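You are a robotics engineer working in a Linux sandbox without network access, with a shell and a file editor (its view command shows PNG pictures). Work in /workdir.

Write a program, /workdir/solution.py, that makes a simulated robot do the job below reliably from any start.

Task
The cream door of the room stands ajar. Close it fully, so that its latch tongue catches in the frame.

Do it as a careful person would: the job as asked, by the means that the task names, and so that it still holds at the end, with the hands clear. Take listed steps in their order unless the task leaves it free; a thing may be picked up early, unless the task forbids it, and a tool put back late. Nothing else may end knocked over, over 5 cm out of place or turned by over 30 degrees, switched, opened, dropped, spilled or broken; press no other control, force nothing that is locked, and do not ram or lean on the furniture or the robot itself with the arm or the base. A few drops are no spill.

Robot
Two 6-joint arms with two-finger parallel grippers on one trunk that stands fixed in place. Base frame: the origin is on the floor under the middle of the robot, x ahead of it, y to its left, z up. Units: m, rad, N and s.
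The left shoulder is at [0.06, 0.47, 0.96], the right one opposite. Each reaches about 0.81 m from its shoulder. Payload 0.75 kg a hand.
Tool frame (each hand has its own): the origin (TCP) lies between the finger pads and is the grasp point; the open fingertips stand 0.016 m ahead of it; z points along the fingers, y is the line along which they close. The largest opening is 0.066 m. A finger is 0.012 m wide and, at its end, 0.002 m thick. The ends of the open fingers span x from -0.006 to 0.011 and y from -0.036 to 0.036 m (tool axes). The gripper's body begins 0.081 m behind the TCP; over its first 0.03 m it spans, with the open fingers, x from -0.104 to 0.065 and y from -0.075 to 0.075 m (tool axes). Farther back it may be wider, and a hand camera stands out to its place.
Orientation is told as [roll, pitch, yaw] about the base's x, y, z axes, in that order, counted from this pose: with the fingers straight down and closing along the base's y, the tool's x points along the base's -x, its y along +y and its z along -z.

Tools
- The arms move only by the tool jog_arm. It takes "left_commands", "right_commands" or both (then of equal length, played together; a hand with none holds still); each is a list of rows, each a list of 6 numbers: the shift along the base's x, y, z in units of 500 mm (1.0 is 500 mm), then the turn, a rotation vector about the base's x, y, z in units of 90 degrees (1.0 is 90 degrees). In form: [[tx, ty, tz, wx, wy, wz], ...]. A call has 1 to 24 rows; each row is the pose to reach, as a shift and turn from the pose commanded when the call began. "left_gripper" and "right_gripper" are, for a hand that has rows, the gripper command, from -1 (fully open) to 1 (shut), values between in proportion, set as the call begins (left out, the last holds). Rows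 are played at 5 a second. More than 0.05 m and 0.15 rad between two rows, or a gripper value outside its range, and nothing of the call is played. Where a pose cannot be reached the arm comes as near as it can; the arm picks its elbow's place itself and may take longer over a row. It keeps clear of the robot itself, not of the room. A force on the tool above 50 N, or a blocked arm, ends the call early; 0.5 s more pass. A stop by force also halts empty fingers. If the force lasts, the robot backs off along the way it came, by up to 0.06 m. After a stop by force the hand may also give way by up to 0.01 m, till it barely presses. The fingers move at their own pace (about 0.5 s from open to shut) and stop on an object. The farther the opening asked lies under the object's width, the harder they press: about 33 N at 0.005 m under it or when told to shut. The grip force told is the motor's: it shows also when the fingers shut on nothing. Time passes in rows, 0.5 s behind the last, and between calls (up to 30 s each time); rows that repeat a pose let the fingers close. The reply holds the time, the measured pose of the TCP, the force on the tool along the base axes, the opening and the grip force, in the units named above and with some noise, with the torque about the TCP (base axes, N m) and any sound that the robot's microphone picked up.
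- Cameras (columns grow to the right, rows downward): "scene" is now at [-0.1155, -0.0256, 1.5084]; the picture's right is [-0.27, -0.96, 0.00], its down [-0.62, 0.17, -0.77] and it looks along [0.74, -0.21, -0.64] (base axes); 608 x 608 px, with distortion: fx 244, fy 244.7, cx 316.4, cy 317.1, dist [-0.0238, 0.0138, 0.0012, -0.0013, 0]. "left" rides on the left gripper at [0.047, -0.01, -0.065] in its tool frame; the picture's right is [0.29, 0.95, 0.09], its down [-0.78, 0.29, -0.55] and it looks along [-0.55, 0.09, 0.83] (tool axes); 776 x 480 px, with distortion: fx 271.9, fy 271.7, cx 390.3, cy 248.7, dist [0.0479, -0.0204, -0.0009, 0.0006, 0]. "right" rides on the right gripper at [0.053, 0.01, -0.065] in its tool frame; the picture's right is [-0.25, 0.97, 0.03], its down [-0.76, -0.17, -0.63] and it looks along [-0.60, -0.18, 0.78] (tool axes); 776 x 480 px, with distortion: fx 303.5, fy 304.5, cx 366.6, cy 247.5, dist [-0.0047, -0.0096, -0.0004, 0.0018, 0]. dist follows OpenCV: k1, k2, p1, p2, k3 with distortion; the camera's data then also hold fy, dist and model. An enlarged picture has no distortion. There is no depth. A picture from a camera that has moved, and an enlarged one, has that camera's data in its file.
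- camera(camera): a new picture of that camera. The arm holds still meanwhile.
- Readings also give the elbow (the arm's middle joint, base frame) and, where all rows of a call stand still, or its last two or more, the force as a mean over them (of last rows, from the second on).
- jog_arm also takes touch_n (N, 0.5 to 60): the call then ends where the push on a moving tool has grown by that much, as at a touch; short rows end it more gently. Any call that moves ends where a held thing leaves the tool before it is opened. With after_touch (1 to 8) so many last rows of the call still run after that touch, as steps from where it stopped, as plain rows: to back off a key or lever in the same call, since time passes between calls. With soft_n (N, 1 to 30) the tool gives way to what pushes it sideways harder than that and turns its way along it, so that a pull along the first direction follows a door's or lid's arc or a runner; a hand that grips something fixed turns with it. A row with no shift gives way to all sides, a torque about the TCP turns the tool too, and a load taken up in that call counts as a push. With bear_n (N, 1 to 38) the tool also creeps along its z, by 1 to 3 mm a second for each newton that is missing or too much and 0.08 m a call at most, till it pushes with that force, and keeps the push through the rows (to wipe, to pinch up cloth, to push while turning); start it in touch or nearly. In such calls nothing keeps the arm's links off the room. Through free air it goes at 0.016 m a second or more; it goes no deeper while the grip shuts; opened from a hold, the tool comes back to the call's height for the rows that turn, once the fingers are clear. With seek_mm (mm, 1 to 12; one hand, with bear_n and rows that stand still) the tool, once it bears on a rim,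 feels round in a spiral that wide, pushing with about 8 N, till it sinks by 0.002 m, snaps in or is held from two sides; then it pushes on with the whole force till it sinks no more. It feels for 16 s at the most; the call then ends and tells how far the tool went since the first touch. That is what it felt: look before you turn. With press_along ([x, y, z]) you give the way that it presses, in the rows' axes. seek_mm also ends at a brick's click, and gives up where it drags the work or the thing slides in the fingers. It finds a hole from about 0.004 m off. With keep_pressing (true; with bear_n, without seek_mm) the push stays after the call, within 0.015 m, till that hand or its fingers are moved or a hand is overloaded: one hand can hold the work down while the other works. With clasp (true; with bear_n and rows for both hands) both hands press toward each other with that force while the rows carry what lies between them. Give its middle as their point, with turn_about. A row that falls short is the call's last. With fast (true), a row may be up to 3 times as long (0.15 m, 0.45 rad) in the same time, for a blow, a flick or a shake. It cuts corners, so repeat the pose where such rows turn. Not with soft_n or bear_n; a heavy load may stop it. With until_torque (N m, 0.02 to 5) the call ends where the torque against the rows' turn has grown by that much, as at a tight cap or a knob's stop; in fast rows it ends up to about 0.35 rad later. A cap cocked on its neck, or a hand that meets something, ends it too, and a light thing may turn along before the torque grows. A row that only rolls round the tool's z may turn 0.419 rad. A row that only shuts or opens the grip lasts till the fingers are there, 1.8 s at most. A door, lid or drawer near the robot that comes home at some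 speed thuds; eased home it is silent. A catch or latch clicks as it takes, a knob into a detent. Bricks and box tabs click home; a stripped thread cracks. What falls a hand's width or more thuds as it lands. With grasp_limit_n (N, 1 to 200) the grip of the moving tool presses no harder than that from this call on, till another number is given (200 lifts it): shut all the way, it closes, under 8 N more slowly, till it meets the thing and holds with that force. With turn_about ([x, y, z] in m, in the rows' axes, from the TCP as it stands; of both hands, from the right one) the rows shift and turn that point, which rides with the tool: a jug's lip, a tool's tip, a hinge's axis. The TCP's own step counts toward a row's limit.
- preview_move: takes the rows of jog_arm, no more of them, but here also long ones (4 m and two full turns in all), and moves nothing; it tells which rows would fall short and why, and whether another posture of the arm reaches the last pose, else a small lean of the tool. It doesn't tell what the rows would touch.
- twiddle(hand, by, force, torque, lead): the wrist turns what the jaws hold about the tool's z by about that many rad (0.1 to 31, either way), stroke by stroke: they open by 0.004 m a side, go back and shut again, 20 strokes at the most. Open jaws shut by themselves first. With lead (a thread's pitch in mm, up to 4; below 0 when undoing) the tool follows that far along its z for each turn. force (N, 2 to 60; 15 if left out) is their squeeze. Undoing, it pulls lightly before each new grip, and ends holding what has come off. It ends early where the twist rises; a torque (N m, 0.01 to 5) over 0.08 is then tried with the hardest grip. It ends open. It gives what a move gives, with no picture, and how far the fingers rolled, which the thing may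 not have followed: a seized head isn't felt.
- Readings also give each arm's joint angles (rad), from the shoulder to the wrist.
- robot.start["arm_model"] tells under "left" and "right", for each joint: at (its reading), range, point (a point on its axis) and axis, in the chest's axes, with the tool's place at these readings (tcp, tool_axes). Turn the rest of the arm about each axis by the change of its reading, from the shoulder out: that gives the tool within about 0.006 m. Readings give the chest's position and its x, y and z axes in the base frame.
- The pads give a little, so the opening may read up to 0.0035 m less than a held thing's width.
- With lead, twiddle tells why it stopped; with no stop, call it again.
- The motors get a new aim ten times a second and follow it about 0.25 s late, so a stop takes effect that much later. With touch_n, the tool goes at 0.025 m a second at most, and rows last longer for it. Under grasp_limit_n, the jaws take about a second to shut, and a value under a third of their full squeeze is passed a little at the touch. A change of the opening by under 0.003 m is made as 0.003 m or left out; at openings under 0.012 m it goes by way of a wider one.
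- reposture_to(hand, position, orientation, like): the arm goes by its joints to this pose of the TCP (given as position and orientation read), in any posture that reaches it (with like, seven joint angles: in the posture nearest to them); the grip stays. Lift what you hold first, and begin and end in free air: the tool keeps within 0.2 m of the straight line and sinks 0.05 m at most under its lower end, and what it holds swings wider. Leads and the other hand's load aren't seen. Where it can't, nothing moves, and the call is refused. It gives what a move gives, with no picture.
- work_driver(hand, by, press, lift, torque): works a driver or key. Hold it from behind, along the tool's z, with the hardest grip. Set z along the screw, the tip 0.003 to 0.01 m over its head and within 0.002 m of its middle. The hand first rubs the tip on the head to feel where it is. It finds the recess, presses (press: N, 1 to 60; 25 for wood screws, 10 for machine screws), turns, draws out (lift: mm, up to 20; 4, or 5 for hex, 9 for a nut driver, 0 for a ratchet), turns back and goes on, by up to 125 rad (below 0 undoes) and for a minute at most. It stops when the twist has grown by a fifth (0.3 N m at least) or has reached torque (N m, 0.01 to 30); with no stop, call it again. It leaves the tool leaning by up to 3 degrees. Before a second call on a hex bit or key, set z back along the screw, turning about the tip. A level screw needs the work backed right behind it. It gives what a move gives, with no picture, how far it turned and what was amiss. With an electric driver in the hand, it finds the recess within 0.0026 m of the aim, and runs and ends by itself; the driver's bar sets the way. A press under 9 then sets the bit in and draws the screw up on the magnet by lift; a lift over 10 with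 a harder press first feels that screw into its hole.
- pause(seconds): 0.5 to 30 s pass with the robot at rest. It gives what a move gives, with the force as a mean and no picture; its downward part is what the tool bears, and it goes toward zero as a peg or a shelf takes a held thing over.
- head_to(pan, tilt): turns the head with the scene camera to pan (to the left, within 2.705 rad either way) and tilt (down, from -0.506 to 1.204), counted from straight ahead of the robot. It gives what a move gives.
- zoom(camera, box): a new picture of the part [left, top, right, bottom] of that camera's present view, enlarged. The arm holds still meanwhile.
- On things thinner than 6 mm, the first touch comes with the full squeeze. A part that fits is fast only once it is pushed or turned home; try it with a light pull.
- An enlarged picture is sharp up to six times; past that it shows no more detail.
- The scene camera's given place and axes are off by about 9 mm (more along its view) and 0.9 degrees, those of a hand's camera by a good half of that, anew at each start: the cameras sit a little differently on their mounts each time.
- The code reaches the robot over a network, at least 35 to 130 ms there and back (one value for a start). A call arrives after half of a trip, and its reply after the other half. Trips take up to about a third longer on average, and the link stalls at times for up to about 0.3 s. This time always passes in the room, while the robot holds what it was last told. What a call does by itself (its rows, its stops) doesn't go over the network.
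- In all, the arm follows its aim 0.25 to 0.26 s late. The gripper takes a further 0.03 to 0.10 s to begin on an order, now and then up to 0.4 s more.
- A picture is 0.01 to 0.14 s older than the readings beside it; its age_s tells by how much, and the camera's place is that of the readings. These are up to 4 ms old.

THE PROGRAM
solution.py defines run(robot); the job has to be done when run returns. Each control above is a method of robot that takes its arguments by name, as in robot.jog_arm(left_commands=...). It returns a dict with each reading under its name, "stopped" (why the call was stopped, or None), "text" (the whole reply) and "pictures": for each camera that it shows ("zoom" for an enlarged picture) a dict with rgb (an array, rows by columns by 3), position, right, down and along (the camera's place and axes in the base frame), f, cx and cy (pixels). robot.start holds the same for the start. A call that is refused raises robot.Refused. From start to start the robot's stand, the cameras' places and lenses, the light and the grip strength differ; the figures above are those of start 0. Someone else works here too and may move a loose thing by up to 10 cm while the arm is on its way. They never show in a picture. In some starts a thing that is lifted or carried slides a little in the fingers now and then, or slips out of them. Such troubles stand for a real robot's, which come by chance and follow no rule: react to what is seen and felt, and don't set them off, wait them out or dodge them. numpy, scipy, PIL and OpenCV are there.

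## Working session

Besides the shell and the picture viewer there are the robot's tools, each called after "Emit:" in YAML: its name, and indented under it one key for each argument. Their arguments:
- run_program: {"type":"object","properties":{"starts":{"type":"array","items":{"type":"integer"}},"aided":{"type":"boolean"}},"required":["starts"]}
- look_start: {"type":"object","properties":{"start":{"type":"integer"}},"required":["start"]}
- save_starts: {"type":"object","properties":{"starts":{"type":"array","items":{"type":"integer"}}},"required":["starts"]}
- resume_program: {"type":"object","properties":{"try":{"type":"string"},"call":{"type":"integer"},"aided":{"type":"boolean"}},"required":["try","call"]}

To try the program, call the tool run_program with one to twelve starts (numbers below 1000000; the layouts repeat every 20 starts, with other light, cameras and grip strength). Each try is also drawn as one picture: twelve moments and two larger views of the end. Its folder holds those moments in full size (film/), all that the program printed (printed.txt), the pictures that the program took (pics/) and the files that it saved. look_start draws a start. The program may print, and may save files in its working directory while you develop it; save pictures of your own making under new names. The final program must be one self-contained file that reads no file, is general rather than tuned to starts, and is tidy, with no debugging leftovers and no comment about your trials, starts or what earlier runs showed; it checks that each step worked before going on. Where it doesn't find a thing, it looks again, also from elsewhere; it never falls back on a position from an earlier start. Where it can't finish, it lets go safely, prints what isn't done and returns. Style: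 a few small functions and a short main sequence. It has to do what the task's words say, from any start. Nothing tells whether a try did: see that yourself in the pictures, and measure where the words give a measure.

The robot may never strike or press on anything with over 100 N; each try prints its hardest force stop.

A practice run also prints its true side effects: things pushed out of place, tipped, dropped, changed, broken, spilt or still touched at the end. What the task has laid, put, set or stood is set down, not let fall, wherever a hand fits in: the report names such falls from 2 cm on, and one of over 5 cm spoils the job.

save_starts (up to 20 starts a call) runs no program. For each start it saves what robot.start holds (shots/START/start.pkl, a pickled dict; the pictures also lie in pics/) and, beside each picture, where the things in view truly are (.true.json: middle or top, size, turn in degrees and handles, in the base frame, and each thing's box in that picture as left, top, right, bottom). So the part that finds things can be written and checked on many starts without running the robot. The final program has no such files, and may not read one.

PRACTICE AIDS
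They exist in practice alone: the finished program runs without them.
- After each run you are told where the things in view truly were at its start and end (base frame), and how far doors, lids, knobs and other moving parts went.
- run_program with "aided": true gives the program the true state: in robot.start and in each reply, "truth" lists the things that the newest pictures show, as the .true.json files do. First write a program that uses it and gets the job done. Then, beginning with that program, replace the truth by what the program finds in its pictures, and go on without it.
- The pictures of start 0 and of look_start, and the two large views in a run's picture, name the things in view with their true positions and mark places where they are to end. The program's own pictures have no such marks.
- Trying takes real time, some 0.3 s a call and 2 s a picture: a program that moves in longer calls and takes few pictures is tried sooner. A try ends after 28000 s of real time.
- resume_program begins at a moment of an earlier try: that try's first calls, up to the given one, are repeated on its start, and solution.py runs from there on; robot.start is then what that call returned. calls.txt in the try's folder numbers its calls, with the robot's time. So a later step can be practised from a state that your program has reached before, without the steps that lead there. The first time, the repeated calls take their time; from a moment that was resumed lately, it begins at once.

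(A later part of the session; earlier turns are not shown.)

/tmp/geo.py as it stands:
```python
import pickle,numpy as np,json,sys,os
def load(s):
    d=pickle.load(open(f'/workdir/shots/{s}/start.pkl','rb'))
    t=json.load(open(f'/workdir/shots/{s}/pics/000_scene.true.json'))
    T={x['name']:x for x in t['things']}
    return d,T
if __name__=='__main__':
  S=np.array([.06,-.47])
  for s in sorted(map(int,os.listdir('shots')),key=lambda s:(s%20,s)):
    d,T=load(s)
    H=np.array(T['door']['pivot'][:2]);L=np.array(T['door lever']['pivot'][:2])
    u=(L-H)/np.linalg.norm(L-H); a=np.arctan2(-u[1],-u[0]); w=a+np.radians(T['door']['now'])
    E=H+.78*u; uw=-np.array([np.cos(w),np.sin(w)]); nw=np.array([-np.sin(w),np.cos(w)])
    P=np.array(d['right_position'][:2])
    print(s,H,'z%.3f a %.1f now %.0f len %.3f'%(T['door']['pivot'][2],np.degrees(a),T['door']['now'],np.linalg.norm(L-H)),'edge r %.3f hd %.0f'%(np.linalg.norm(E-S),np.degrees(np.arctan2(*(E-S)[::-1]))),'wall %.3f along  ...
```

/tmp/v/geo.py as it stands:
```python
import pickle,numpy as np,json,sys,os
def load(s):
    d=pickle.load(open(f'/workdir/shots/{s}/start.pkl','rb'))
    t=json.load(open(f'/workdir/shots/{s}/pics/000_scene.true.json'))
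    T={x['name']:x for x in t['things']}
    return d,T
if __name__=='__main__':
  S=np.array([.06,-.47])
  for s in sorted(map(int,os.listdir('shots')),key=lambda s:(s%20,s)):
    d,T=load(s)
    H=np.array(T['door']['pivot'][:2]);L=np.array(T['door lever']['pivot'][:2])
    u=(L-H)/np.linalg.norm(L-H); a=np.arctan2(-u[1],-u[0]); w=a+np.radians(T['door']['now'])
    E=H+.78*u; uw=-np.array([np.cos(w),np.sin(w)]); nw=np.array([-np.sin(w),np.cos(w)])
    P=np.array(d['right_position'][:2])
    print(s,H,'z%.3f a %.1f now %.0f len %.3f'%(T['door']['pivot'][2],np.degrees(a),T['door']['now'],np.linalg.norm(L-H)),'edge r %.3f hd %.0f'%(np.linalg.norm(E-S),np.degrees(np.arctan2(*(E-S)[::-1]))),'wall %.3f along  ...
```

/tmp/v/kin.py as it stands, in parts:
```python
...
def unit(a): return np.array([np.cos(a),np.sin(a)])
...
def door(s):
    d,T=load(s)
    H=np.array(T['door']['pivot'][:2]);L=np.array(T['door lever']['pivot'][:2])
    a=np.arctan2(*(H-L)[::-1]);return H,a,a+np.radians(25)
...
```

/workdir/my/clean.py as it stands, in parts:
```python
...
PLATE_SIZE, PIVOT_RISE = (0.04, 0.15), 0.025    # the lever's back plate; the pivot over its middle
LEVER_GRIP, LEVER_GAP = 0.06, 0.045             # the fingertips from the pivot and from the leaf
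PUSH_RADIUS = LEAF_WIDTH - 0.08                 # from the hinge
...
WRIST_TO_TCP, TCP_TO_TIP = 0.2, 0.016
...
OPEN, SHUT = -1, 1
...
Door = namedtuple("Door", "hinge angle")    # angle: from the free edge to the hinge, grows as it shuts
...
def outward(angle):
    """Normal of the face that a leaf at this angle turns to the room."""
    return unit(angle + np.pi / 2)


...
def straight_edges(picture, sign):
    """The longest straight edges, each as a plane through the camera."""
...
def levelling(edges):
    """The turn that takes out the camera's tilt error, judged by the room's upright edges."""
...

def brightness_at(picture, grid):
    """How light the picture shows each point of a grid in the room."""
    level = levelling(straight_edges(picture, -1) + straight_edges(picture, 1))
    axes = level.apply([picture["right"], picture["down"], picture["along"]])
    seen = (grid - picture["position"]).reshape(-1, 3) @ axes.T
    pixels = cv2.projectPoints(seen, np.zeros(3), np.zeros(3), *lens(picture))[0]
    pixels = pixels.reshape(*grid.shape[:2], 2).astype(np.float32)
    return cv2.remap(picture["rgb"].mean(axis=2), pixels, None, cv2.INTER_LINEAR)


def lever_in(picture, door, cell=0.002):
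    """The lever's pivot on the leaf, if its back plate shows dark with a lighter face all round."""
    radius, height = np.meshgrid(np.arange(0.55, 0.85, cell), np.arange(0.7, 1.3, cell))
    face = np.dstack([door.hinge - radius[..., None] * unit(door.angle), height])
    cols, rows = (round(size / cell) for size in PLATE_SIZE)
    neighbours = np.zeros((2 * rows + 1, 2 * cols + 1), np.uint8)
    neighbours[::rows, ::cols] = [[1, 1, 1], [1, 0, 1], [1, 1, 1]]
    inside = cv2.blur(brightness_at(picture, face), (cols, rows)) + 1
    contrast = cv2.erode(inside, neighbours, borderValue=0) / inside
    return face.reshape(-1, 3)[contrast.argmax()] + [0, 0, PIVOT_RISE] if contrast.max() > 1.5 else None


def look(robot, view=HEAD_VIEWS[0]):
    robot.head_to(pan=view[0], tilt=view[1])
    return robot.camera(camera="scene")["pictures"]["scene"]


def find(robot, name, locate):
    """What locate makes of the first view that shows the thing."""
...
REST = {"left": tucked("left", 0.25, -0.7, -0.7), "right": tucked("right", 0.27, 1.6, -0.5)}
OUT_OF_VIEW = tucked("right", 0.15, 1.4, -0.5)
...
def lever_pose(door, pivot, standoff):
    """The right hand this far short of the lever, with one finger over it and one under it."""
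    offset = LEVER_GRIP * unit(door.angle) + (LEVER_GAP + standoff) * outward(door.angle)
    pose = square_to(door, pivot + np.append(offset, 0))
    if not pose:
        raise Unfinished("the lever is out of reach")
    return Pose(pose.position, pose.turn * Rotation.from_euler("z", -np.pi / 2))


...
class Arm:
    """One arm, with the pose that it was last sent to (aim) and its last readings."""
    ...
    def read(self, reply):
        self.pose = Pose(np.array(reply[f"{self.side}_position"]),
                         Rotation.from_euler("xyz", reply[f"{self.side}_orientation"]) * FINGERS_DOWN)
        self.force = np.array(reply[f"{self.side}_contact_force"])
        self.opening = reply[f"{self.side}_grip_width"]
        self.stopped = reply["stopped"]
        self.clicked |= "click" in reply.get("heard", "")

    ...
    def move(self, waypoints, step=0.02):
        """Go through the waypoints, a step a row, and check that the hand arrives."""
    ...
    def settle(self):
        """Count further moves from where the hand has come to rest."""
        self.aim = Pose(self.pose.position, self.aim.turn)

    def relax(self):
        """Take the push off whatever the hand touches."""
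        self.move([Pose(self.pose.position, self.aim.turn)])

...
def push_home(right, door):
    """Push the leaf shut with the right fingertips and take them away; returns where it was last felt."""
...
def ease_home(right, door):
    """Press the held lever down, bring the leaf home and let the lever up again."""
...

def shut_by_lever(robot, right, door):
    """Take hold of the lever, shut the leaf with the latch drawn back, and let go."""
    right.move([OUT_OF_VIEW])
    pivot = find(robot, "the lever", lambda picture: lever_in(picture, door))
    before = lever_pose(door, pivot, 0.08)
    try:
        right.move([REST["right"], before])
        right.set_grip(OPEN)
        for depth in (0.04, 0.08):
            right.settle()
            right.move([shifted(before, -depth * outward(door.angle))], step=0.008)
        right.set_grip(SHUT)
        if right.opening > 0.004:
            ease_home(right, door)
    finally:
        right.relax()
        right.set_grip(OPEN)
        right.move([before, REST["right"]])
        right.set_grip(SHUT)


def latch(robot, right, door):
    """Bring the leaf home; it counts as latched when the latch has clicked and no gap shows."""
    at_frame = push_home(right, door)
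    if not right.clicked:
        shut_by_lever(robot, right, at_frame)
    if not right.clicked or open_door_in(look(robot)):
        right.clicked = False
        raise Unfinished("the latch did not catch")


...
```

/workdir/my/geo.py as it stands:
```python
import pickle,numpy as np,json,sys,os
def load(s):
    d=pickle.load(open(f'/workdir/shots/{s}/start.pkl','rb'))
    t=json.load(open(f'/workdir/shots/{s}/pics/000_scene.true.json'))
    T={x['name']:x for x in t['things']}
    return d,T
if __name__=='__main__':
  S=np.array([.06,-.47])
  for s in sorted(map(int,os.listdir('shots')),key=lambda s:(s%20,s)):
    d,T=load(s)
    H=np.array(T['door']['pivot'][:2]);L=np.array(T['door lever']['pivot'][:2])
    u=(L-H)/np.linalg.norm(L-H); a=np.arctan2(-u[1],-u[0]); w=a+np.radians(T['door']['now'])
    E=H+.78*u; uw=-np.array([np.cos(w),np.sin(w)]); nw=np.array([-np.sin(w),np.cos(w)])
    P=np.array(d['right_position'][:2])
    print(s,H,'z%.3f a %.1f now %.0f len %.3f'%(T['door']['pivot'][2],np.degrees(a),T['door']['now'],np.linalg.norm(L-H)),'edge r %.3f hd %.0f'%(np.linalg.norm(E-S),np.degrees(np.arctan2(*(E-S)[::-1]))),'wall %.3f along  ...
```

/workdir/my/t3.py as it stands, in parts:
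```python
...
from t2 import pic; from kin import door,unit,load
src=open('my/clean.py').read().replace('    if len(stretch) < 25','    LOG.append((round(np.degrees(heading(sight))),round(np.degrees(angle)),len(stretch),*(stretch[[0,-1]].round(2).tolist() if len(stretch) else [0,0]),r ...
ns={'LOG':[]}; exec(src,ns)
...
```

View /workdir/runs/020_start303/film.png

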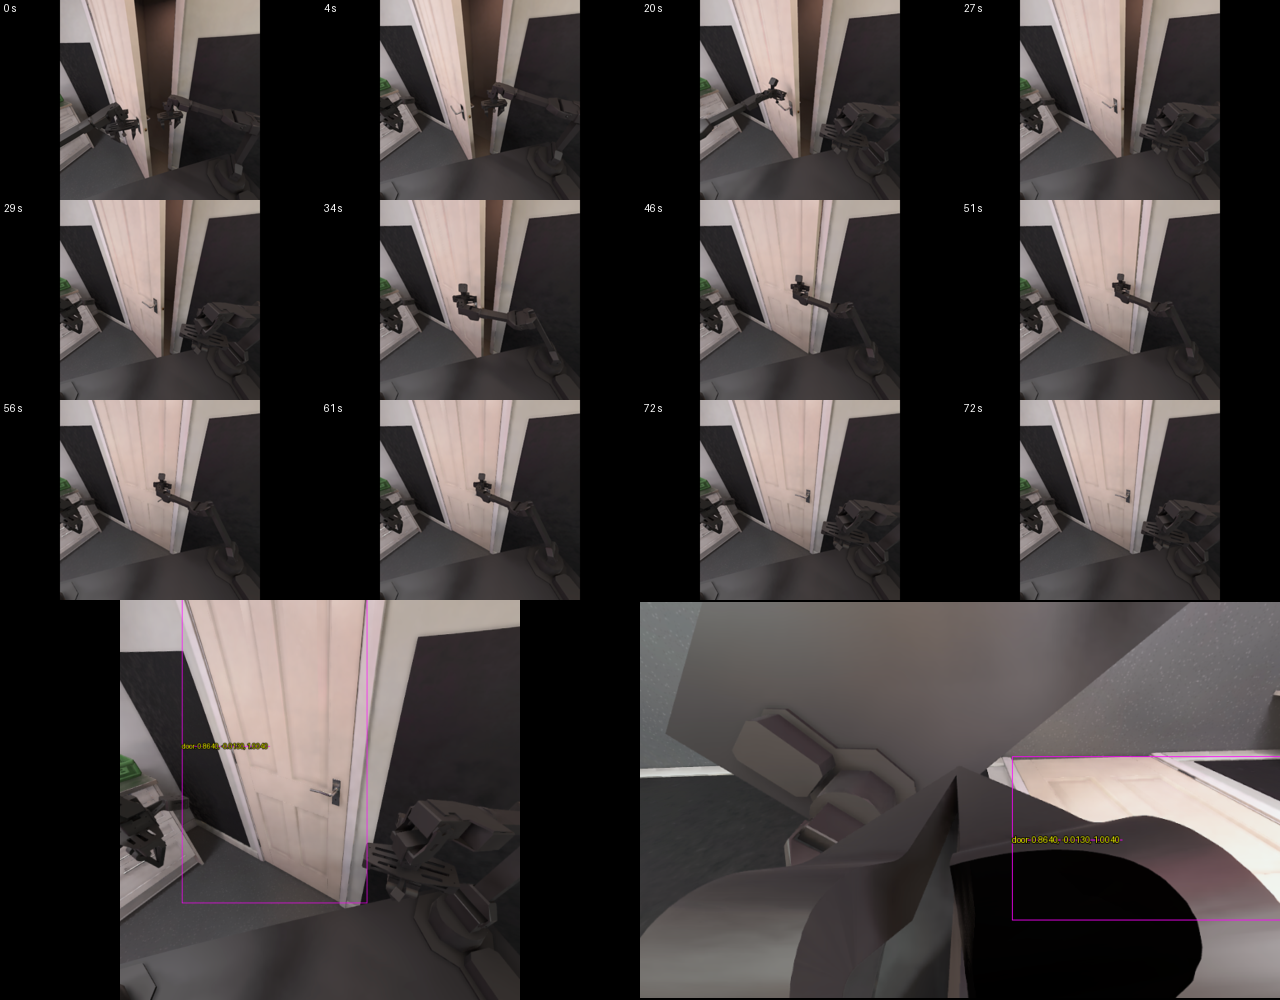

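```bash
cd /workdir && paste -sd'|' runs/020_start303/calls.txt; echo; paste -sd'|' runs/020_start301/calls.txt | sed 's/ s jog_arm//g'; echo; paste -sd'|' runs/017_start214/calls.txt| sed 's/ s jog_arm//g'; cat > solution.py <<'EOF'
def run(robot):
    s = robot.start
    print({k: s.get(k) for k in ('t', 'left_position', 'right_position', 'right_orientation', 'right_joint angles', 'left_joint angles')})
EOF
```

```text
1 3.0 s jog_arm|2 4.2 s head_to|3 4.4 s camera|4 10.1 s jog_arm|5 11.0 s jog_arm|6 14.4 s jog_arm|7 19.9 s jog_arm|8 21.7 s jog_arm|9 27.3 s jog_arm|10 28.4 s head_to|11 28.6 s camera|12 34.2 s jog_arm|13 35.2 s jog_arm|14 37.9 s jog_arm|15 40.5 s jog_arm|16 43.1 s jog_arm|17 45.8 s jog_arm|18 48.5 s jog_arm|19 51.1 s jog_arm|20 51.9 s jog_arm|21 52.8 s jog_arm|22 53.7 s jog_arm|23 54.6 s jog_arm|24 55.4 s jog_arm|25 56.2 s jog_arm|26 57.1 s jog_arm|27 57.9 s jog_arm|28 58.8 s jog_arm|29 59.6 s jog_arm|30 60.5 s jog_arm|31 61.3 s jog_arm|32 63.1 s jog_arm|33 68.6 s jog_arm|34 70.2 s jog_arm|35 71.4 s head_to|36 71.5 s camera

1 3.4|2 4.6 s head_to|3 4.6 s camera|4 10.1|5 10.8|6 14.4|7 19.8|8 20.9|9 26.3|10 27.0|11 28.1 s head_to|12 28.1 s camera|13 32.7|14 35.3|15 37.8|16 40.4|17 42.9|18 45.5|19 48.0|20 50.6|21 51.3|22 52.1|23 52.8|24 53.6|25 54.3|26 55.1|27 55.8|28 56.6|29 57.3|30 58.1|31 58.8|32 59.6|33 60.3|34 61.1|35 61.8|36 62.6|37 63.3|38 64.1|39 65.8|40 71.2|41 71.9|42 73.7|43 74.7 s head_to|44 74.8 s camera|45 80.2|46 82.0|47 84.0|48 85.5|49 87.2|50 89.2|51 90.0|52 96.3|53 101.7|54 103.0|55 104.9|56 109.5|57 112.2|58 114.8|59 117.3|60 120.1|61 122.7|62 125.3|63 126.0|64 126.8|65 127.6|66 128.4|67 129.1|68 129.9|69 130.6|70 131.4|71 132.1|72 132.9|73 133.6|74 134.4|75 135.1|76 135.9|77 136.6|78 137.4|79 138.1|80 139.9|81 145.2|82 146.0|83 147.7|84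 148.8 s head_to|85 148.8 s camera|86 154.3|87 156.1|88 158.0|89 159.6|90 161.3|91 163.2|92 164.0|93 164.8|94 165.5|95 166.2|96 167.0|97 167.8|98 168.5|99 169.2|100 170.1|101 170.8|102 171.6|103 172.5|104 173.2|105 174.0|106 174.7|107 175.5|108 176.2|109 177.0|110 177.7|111 178.5|112 179.2|113 180.0|114 180.7|115 181.5|116 182.2|117 183.2|118 183.9|119 184.7|120 185.4|121 186.2|122 186.9|123 187.7|124 188.6|125 189.5|126 190.2|127 191.0|128 191.7|129 192.5|130 193.4|131 194.3|132 195.1|133 195.8|134 196.7|135 197.4|136 198.2|137 198.9|138 199.7|139 200.5|140 201.3|141 202.0|142 202.8|143 203.5|144 204.3|145 206.2|146 211.6|147 213.1|148 215.1|149 216.1 s head_to|150 216.2 s camera

1 3.2|2 4.4 s head_to|3 4.5 s camera|4 10.1|5 11.7|6 15.1|7 20.5|8 22.1|9 27.5|10 28.3|11 29.4 s head_to|12 29.5 s camera|13 34.4|14 37.0|15 39.6|16 42.2|17 44.8|18 47.4|19 48.2|20 49.0|21 49.8|22 50.6|23 51.4|24 52.2|25 53.0|26 53.8|27 54.6|28 55.6|29 56.4|30 57.2|31 58.0|32 58.8|33 59.6|34 60.4|35 62.2|36 67.6|37 68.4|38 69.5 s head_to|39 69.5 s camera
```

```bash
cd /workdir && ls runs/020_start303/film runs/020_start301/film | paste -sd' '; python3 -c "
import cv2,glob,numpy as np
F=sorted(glob.glob('runs/020_start303/film/*.*g')); ims=[cv2.imread(f) for f in F]; print(ims[2].shape)
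h=ims[2].shape[0]
c=lambda i,x,y:cv2.resize(ims[i][int((y-.13)*h):int((y+.13)*h),int((x-.13)*h):int((x+.13)*h)],(400,400),interpolation=cv2.INTER_CUBIC)
cv2.imwrite('my/a.png',np.vstack([np.hstack([c(2,.4,.5),c(5,.45,.52),c(6,.5,.47)]),np.hstack([c(7,.52,.45),c(8,.52,.45),c(9,.52,.45)])]))"
```

```text
runs/020_start301/film: 00_0s.png 01_20s.png 02_35s.png 03_51s.png 04_71s.png 05_86s.png 06_102s.png 07_125s.png 08_148s.png 09_167s.png 10_197s.png 11_216s.png  runs/020_start303/film: 00_0s.png 01_4s.png 02_20s.png 03_27s.png 04_29s.png 05_34s.png 06_46s.png 07_51s.png 08_56s.png 09_61s.png 10_72s.png 11_72s.png
(400, 640, 3)
```

View /workdir/my/a.png

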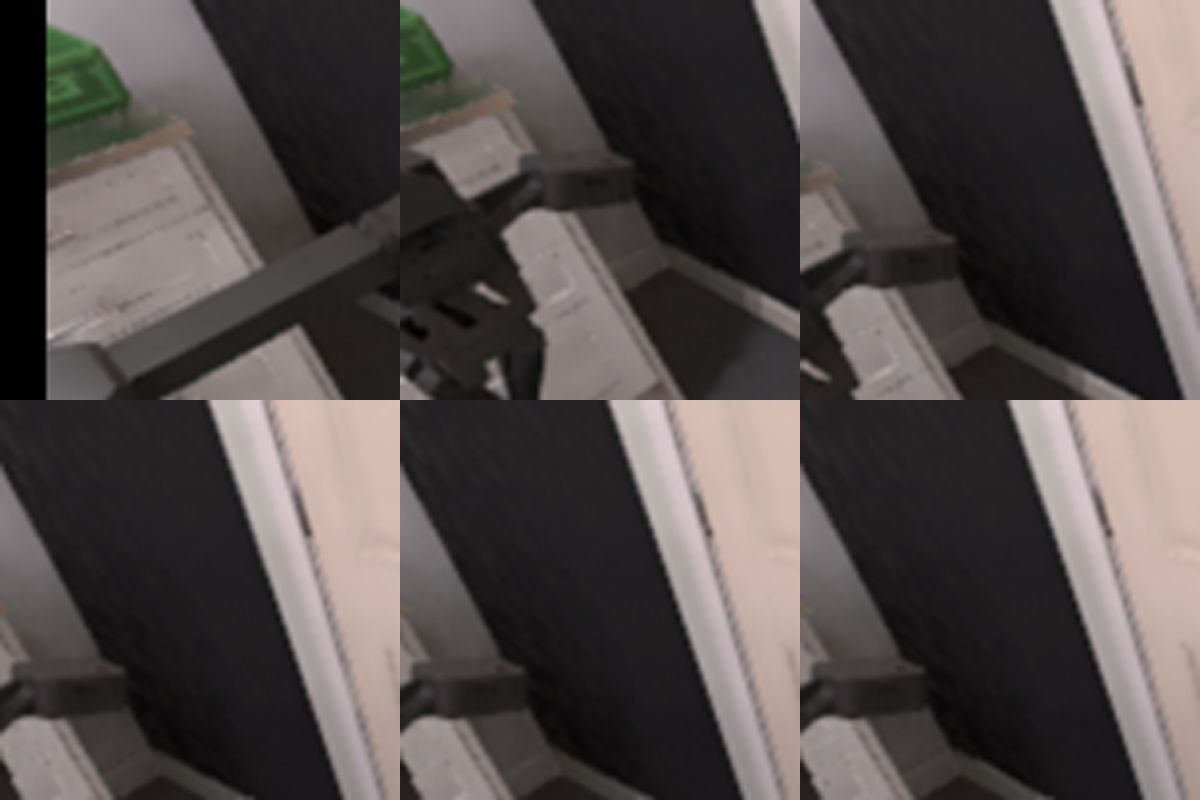

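Emit:
resume_program:
  try: "020_start303"
  call: 19

```text
start 303: the program ran to its end; ended at 51 s after 0 calls; force stops 0; side effects: panel door leaf is still touched; picture: runs/021_start303/film.png
truly, at the start (base frame, m): door middle [0.756, 0.119, 1.004], turned to 25.0 degrees (shut 0.0, open 100.0); door lever middle [0.491, 0.005, 1.025], turned to -0.0 degrees (shut 0.0, open 40.0)
truly, at the end (base frame, m): door middle [0.857, -0.007, 1.004], turned to 1.3 degrees (shut 0.0, open 100.0); door lever middle [0.66, -0.218, 1.025], turned to -0.0 degrees (shut 0.0, open 40.0)
truly, parts that move: door turns from 0 (shut) to 100 (open) degrees: 25 at the start, 1.3 to 25 on the way, 1.3 at the end; door lever turns from 0 (shut) to 40 (open) degrees: -0 at the start, -0 to -0 on the way, -0 at the end
{'t': 51.1, 'left_position': [0.2512, 0.309, 1.13], 'right_position': [0.6357, -0.2058, 1.1662], 'right_orientation': [-0.913, -1.56, 0.424], 'right_joint angles': [0.731, 0.689, 0.0, 0.836, -1.546, 1.222, 1.508], 'left_joint angles': [0.684, -0.319, 0.0, 1.669, 0.021, 1.819, -0.012]}
```

Emit:
resume_program:
  try: "020_start301"
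  call: 50

```text
start 301: the program ran to its end; ended at 89 s after 0 calls; force stops 0; side effects: panel door lever is still touched; picture: runs/022_start301/film.png
truly, at the start (base frame, m): door middle [0.693, 0.0, 1.004], turned to 25.0 degrees (shut 0.0, open 100.0); door lever middle [0.417, -0.084, 1.025], turned to -0.0 degrees (shut 0.0, open 40.0)
truly, at the end (base frame, m): door middle [0.778, -0.135, 1.004], turned to 1.6 degrees (shut 0.0, open 100.0); door lever middle [0.557, -0.322, 1.025], turned to -0.0 degrees (shut 0.0, open 40.0)
truly, parts that move: door turns from 0 (shut) to 100 (open) degrees: 25 at the start, 0.8 to 25 on the way, 1.6 at the end; door lever turns from 0 (shut) to 40 (open) degrees: -0 at the start, -0 to -0 on the way, -0 at the end
{'t': 89.2, 'left_position': [0.2519, 0.3088, 1.1311], 'right_position': [0.5341, -0.2382, 1.0157], 'right_orientation': [-1.562, 0.031, 0.721], 'right_joint angles': [0.84, 0.717, 0.0, 1.3, -1.511, 1.674, 0.417], 'left_joint angles': [0.681, -0.319, 0.0, 1.663, 0.023, 1.819, -0.016]}
```

```bash
cd /workdir && cat > solution.py <<'EOF'
def run(robot):
    s = robot.start
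    print({k: v for k, v in s.items() if k not in ('text', 'pictures', 'arm_model') and not k.startswith(('left', 'chest', 'head'))})
    robot.camera(camera='right'); robot.zoom(camera='scene', box=[250, 200, 470, 420]); robot.camera(camera='left')
EOF
```

```text
(no output)
```

Emit:
resume_program:
  try: "020_start303"
  call: 25

```text
start 303: the program ran to its end; ended at 57 s after 3 calls; force stops 0; side effects: panel door leaf is still touched; picture: runs/023_start303/film.png
truly, at the start (base frame, m): door middle [0.756, 0.119, 1.004], turned to 25.0 degrees (shut 0.0, open 100.0); door lever middle [0.491, 0.005, 1.025], turned to -0.0 degrees (shut 0.0, open 40.0)
truly, at the end (base frame, m): door middle [0.864, -0.013, 1.004], turned to -0.0 degrees (shut 0.0, open 100.0); door lever middle [0.672, -0.228, 1.025], turned to -0.0 degrees (shut 0.0, open 40.0)
truly, parts that move: door turns from 0 (shut) to 100 (open) degrees: 25 at the start, 0 to 25 on the way, -0 at the end; door lever turns from 0 (shut) to 40 (open) degrees: -0 at the start, -0 to -0 on the way, -0 at the end
{'stopped': None, 't': 56.2, 'right_position': [0.6458, -0.2167, 1.1663], 'right_orientation': [-1.866, -1.56, 1.379], 'right_contact_force': [8.7, 12.1, 6.2], 'right_ft_torque': [0.06, 0.1, -0.35], 'right_grip_width': 0.0, 'right_finger_force': 22.9, 'right_joint angles': [0.703, 0.689, 0.0, 0.841, -1.557, 1.19, 1.517], 'right_elbow': [0.241, -0.3169, 1.154], "right joints allow a turn about the tool's z of": [1.396, -4.538], 'heard': 'click'}
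```

Emit:
resume_program:
  try: "020_start301"
  call: 50

```text
start 301: the program ran to its end; ended at 89 s after 3 calls; force stops 0; side effects: panel door lever is still touched; picture: runs/024_start301/film.png
truly, at the start (base frame, m): door middle [0.693, 0.0, 1.004], turned to 25.0 degrees (shut 0.0, open 100.0); door lever middle [0.417, -0.084, 1.025], turned to -0.0 degrees (shut 0.0, open 40.0)
truly, at the end (base frame, m): door middle [0.778, -0.135, 1.004], turned to 1.6 degrees (shut 0.0, open 100.0); door lever middle [0.557, -0.322, 1.025], turned to -0.0 degrees (shut 0.0, open 40.0)
truly, parts that move: door turns from 0 (shut) to 100 (open) degrees: 25 at the start, 1.6 to 25 on the way, 1.6 at the end; door lever turns from 0 (shut) to 40 (open) degrees: -0 at the start, -0 to -0 on the way, -0 at the end
{'stopped': None, 't': 89.2, 'right_position': [0.5341, -0.2382, 1.0157], 'right_orientation': [-1.562, 0.031, 0.721], 'right_contact_force': [7.9, 12.2, -1.0], 'right_mean force': [4.21, 13.56, -1.45], 'right_ft_torque': [-0.23, -0.19, -0.3], 'right_grip_width': 0.0, 'right_finger_force': 22.6, 'right_joint angles': [0.84, 0.717, 0.0, 1.3, -1.511, 1.674, 0.417], 'right_elbow': [0.2219, -0.29, 1.1468], "right joints allow a turn about the tool's z of": [2.618, -3.491]}
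```

```bash
cd /workdir && ls runs/024_start301/pics; python3 -c "
import cv2,glob,numpy as np
F=sorted(glob.glob('runs/024_start301/pics/*.png'))[-3:-1]; print(F)
ims=[cv2.imread(f) for f in F]
cv2.imwrite('my/a.png',np.hstack([cv2.resize(i,(i.shape[1]*480//i.shape[0],480)) for i in ims]))
import sys; sys.path.insert(0,'my')
from kin import *
H,a,w=door(1); a=w-np.radians(1.6); p=np.array([.5341,-.2382]); print(-(p-H)@unit(a),(p-H)@unit(a+np.pi/2))"
```

```text
066_right.json
066_right.png
067_zoom.json
067_zoom.png
068_left.json
068_left.png
['runs/024_start301/pics/066_right.png', 'runs/024_start301/pics/067_zoom.png']
0.6444151098613888 0.05859365308917087
```

View /workdir/my/a.png

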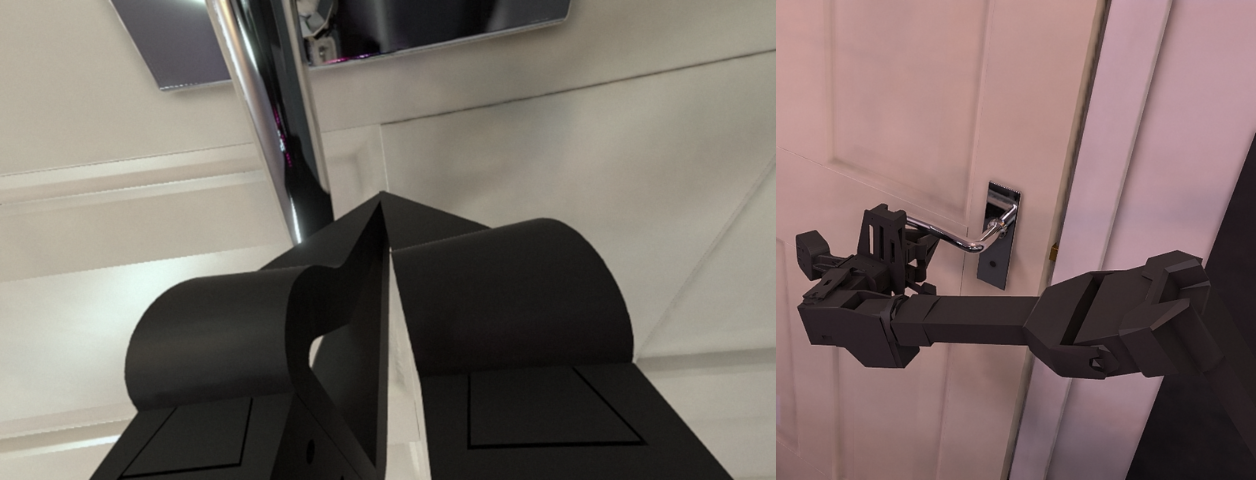

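Emit:
resume_program:
  try: "020_start303"
  call: 34

```text
start 303: the program ran to its end; ended at 71 s after 3 calls; force stops 0; side effects: none; picture: runs/025_start303/film.png
truly, at the start (base frame, m): door middle [0.756, 0.119, 1.004], turned to 25.0 degrees (shut 0.0, open 100.0); door lever middle [0.491, 0.005, 1.025], turned to -0.0 degrees (shut 0.0, open 40.0)
truly, at the end (base frame, m): door middle [0.864, -0.013, 1.004], turned to -0.0 degrees (shut 0.0, open 100.0)
truly, parts that move: door turns from 0 (shut) to 100 (open) degrees: 25 at the start, 0 to 25 on the way, -0 at the end; door lever turns from 0 (shut) to 40 (open) degrees: -0 at the start, -0 to -0 on the way, -0 at the end
{'stopped': None, 't': 70.2, 'right_position': [0.0605, -0.2128, 1.1358], 'right_orientation': [-0.005, -0.03, -0.503], 'right_contact_force': [1.4, 11.5, 9.9], 'right_ft_torque': [-0.3, -0.09, -0.01], 'right_grip_width': 0.0, 'right_finger_force': 22.9, 'right_joint angles': [1.587, -0.295, 0.0, 1.627, -0.023, 1.829, 2.082], 'right_elbow': [0.06, -0.4999, 1.264], "right joints allow a turn about the tool's z of": [0.873, -5.061]}
```

```bash
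cd /workdir && python3 -c "
import cv2,glob,numpy as np
F=sorted(glob.glob('runs/020_start303/film/*.*g')); ims=[cv2.imread(f)[:,120:520] for f in F]
h=400
c=lambda i,x,y:cv2.resize(ims[i][int((y-.11)*h):int((y+.11)*h),int((x-.11)*h):int((x+.11)*h)],(400,400),interpolation=cv2.INTER_CUBIC)
cv2.imwrite('my/a.png',np.hstack([c(7,.54,.45),c(8,.54,.45),c(9,.54,.45)]))"; cat > solution.py <<'EOF'
def run(robot):
    s = robot.start
    print({k: v for k, v in s.items() if k in ('t', 'right_position', 'right_orientation', 'right_contact_force', 'right_grip_width')})
    robot.camera(camera='right')
EOF
```

```text
(no output)
```

View /workdir/my/a.png

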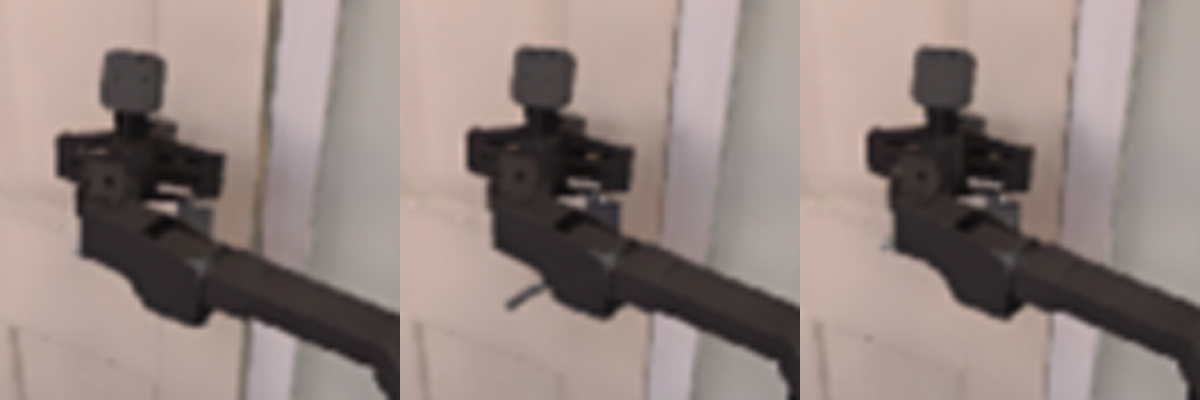

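Emit:
resume_program:
  try: "020_start301"
  call: 47

```text
start 301: the program ran to its end; ended at 84 s after 1 calls; force stops 0; side effects: none; picture: runs/026_start301/film.png
truly, at the start (base frame, m): door middle [0.693, 0.0, 1.004], turned to 25.0 degrees (shut 0.0, open 100.0); door lever middle [0.417, -0.084, 1.025], turned to -0.0 degrees (shut 0.0, open 40.0)
truly, at the end (base frame, m): door middle [0.772, -0.13, 1.004], turned to 2.8 degrees (shut 0.0, open 100.0); door lever middle [0.548, -0.311, 1.025], turned to -0.0 degrees (shut 0.0, open 40.0)
truly, parts that move: door turns from 0 (shut) to 100 (open) degrees: 25 at the start, 0.8 to 25 on the way, 2.8 at the end; door lever turns from 0 (shut) to 40 (open) degrees: -0 at the start, -0 to -0 on the way, -0 at the end
{'t': 84.0, 'right_position': [0.4779, -0.1811, 1.0144], 'right_orientation': [-1.562, 0.017, 0.718], 'right_contact_force': [-11.6, -15.1, 2.3], 'right_grip_width': 0.066}
```

Emit:
resume_program:
  try: "020_start301"
  call: 48

```text
start 301: the program ran to its end; ended at 86 s after 1 calls; force stops 0; side effects: panel door lever is still touched; picture: runs/027_start301/film.png
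truly, at the start (base frame, m): door middle [0.693, 0.0, 1.004], turned to 25.0 degrees (shut 0.0, open 100.0); door lever middle [0.417, -0.084, 1.025], turned to -0.0 degrees (shut 0.0, open 40.0)
truly, at the end (base frame, m): door middle [0.774, -0.131, 1.004], turned to 2.5 degrees (shut 0.0, open 100.0); door lever middle [0.551, -0.314, 1.025], turned to -0.0 degrees (shut 0.0, open 40.0)
truly, parts that move: door turns from 0 (shut) to 100 (open) degrees: 25 at the start, 2.5 to 25 on the way, 2.5 at the end; door lever turns from 0 (shut) to 40 (open) degrees: -0 at the start, -0 to -0 on the way, -0 at the end
{'t': 85.5, 'right_position': [0.5064, -0.2059, 1.0064], 'right_orientation': [-1.565, 0.032, 0.719], 'right_contact_force': [8.3, 12.1, -1.0], 'right_grip_width': 0.066}
```

Emit:
resume_program:
  try: "020_start301"
  call: 49

```text
start 301: the program ran to its end; ended at 87 s after 1 calls; force stops 0; side effects: panel door lever is still touched; picture: runs/028_start301/film.png
truly, at the start (base frame, m): door middle [0.693, 0.0, 1.004], turned to 25.0 degrees (shut 0.0, open 100.0); door lever middle [0.417, -0.084, 1.025], turned to -0.0 degrees (shut 0.0, open 40.0)
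truly, at the end (base frame, m): door middle [0.779, -0.137, 1.004], turned to 1.4 degrees (shut 0.0, open 100.0); door lever middle [0.559, -0.324, 1.025], turned to -0.0 degrees (shut 0.0, open 40.0)
truly, parts that move: door turns from 0 (shut) to 100 (open) degrees: 25 at the start, 1.4 to 25 on the way, 1.4 at the end; door lever turns from 0 (shut) to 40 (open) degrees: -0 at the start, -0 to -0 on the way, -0 at the end
{'t': 87.2, 'right_position': [0.5179, -0.2131, 1.0039], 'right_orientation': [-1.56, 0.039, 0.761], 'right_contact_force': [-7.8, 28.4, -6.5], 'right_grip_width': 0.0653}
```

```bash
cd /workdir && python3 - <<'EOF'
s=open('my/clean.py').read()
def rep(a,b):
    global s
    assert s.count(a)==1,a
    s=s.replace(a,b)
def between(a,b,new):
    global s
    i=s.index(a); j=s.index(b,i); s=s[:i]+new+s[j:]
rep('LEVER_GRIP, LEVER_GAP = 0.06, 0.045             # the fingertips from the pivot and from the leaf',
    'LEVER_GRIP, LEVER_GAP = 0.06, 0.055             # the grip on its bar, from the pivot and from the leaf\nSPRING_BACK = 0.012                             # rad by which a latch that has not caught lifts the leaf off')
rep('''def brightness_at(picture, grid):
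    """How light the picture shows each point of a grid in the room."""
    level = levelling(straight_edges(picture, -1) + straight_edges(picture, 1))
''','''def brightness_at(picture, grid, level=Rotation.identity()):
    """How light the picture shows each point of a grid in the room."""
''')
rep('pixels, None, cv2.INTER_LINEAR)','pixels, None, cv2.INTER_LINEAR, borderMode=cv2.BORDER_REPLICATE)')
rep('''    inside = cv2.blur(brightness_at(picture, face), (cols, rows)) + 1
''','''    level = levelling(straight_edges(picture, -1) + straight_edges(picture, 1))
    inside = cv2.blur(brightness_at(picture, face, level), (cols, rows)) + 1
''')
rep('''def look(robot''','''def level_with_bar(picture, door, pivot):
    """The pivot at the height where a close view shows the lever's bar as stripes across the leaf."""
    reach, rise = np.meshgrid(np.arange(0.04, 0.085, 0.002), np.arange(-0.055, 0.055, 0.001))
    grid = pivot + np.dstack([reach[..., None] * unit(door.angle) + LEVER_GAP * outward(door.angle), rise])
    stripes = np.median(abs(np.gradient(brightness_at(picture, grid), axis=0)), axis=1)
    return pivot + [0, 0, rise[np.convolve(stripes, np.hanning(35), "same").argmax(), 0]]


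def look(robot''')
rep('(LEVER_GAP + standoff)','(LEVER_GAP - TCP_TO_TIP + standoff)')
between('def shut_by_lever(','def latch(','''def grasp_lever(robot, right, door, pivot):
    """Line the open fingers up by the hand's camera and shut them; tells whether they hold the bar."""
    right.set_grip(OPEN)
    pivot = level_with_bar(robot.camera(camera="right")["pictures"]["right"], door, pivot)
    for standoff in (0.05, 0):
        right.settle()
        right.move([lever_pose(door, pivot, standoff)], step=0.008)
    right.set_grip(SHUT)
    return right.opening > 0.004


def shut_by_lever(robot, right, door):
    """Take hold of the lever, shut the leaf with the latch drawn back, and let go."""
    right.move([OUT_OF_VIEW])
    pivot = find(robot, "the lever", lambda picture: lever_in(picture, door))
    before = lever_pose(door, pivot, 0.08)
    try:
        right.move([REST["right"], before])
        if grasp_lever(robot, right, door, pivot):
            ease_home(right, door)
    finally:
        right.relax()
        right.set_grip(OPEN)
        right.move([before, REST["right"]])
        right.set_grip(SHUT)


''')
rep('''    at_frame = push_home(right, door)
    if not right.clicked:
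        shut_by_lever(robot, right, at_frame)''','''    felt = push_home(right, door)
    if not right.clicked:
        shut_by_lever(robot, right, Door(felt.hinge, felt.angle - SPRING_BACK))''')
open('my/clean.py','w').write(s)
d=open('my/dbg_lever.txt').read()
d=d.replace("show('down', right); _press_latch(right, door); show('in', right)","_press_latch(right, door); show('in', right)").replace("show('up', right); ","")
d+='''
_lwb = level_with_bar
def level_with_bar(*a):
    p = _lwb(*a); show('bar', p); S['go'] = 1; return p
def set_grip(self, g):
    if S.pop('go', 0): show('around', self)
    _set_grip(self, g)
Arm.set_grip = set_grip
'''
open('my/dbg_lever2.txt','w').write(d)
EOF
cat my/clean.py my/dbg_lever2.txt > solution.py
```

```text
(no output)
```

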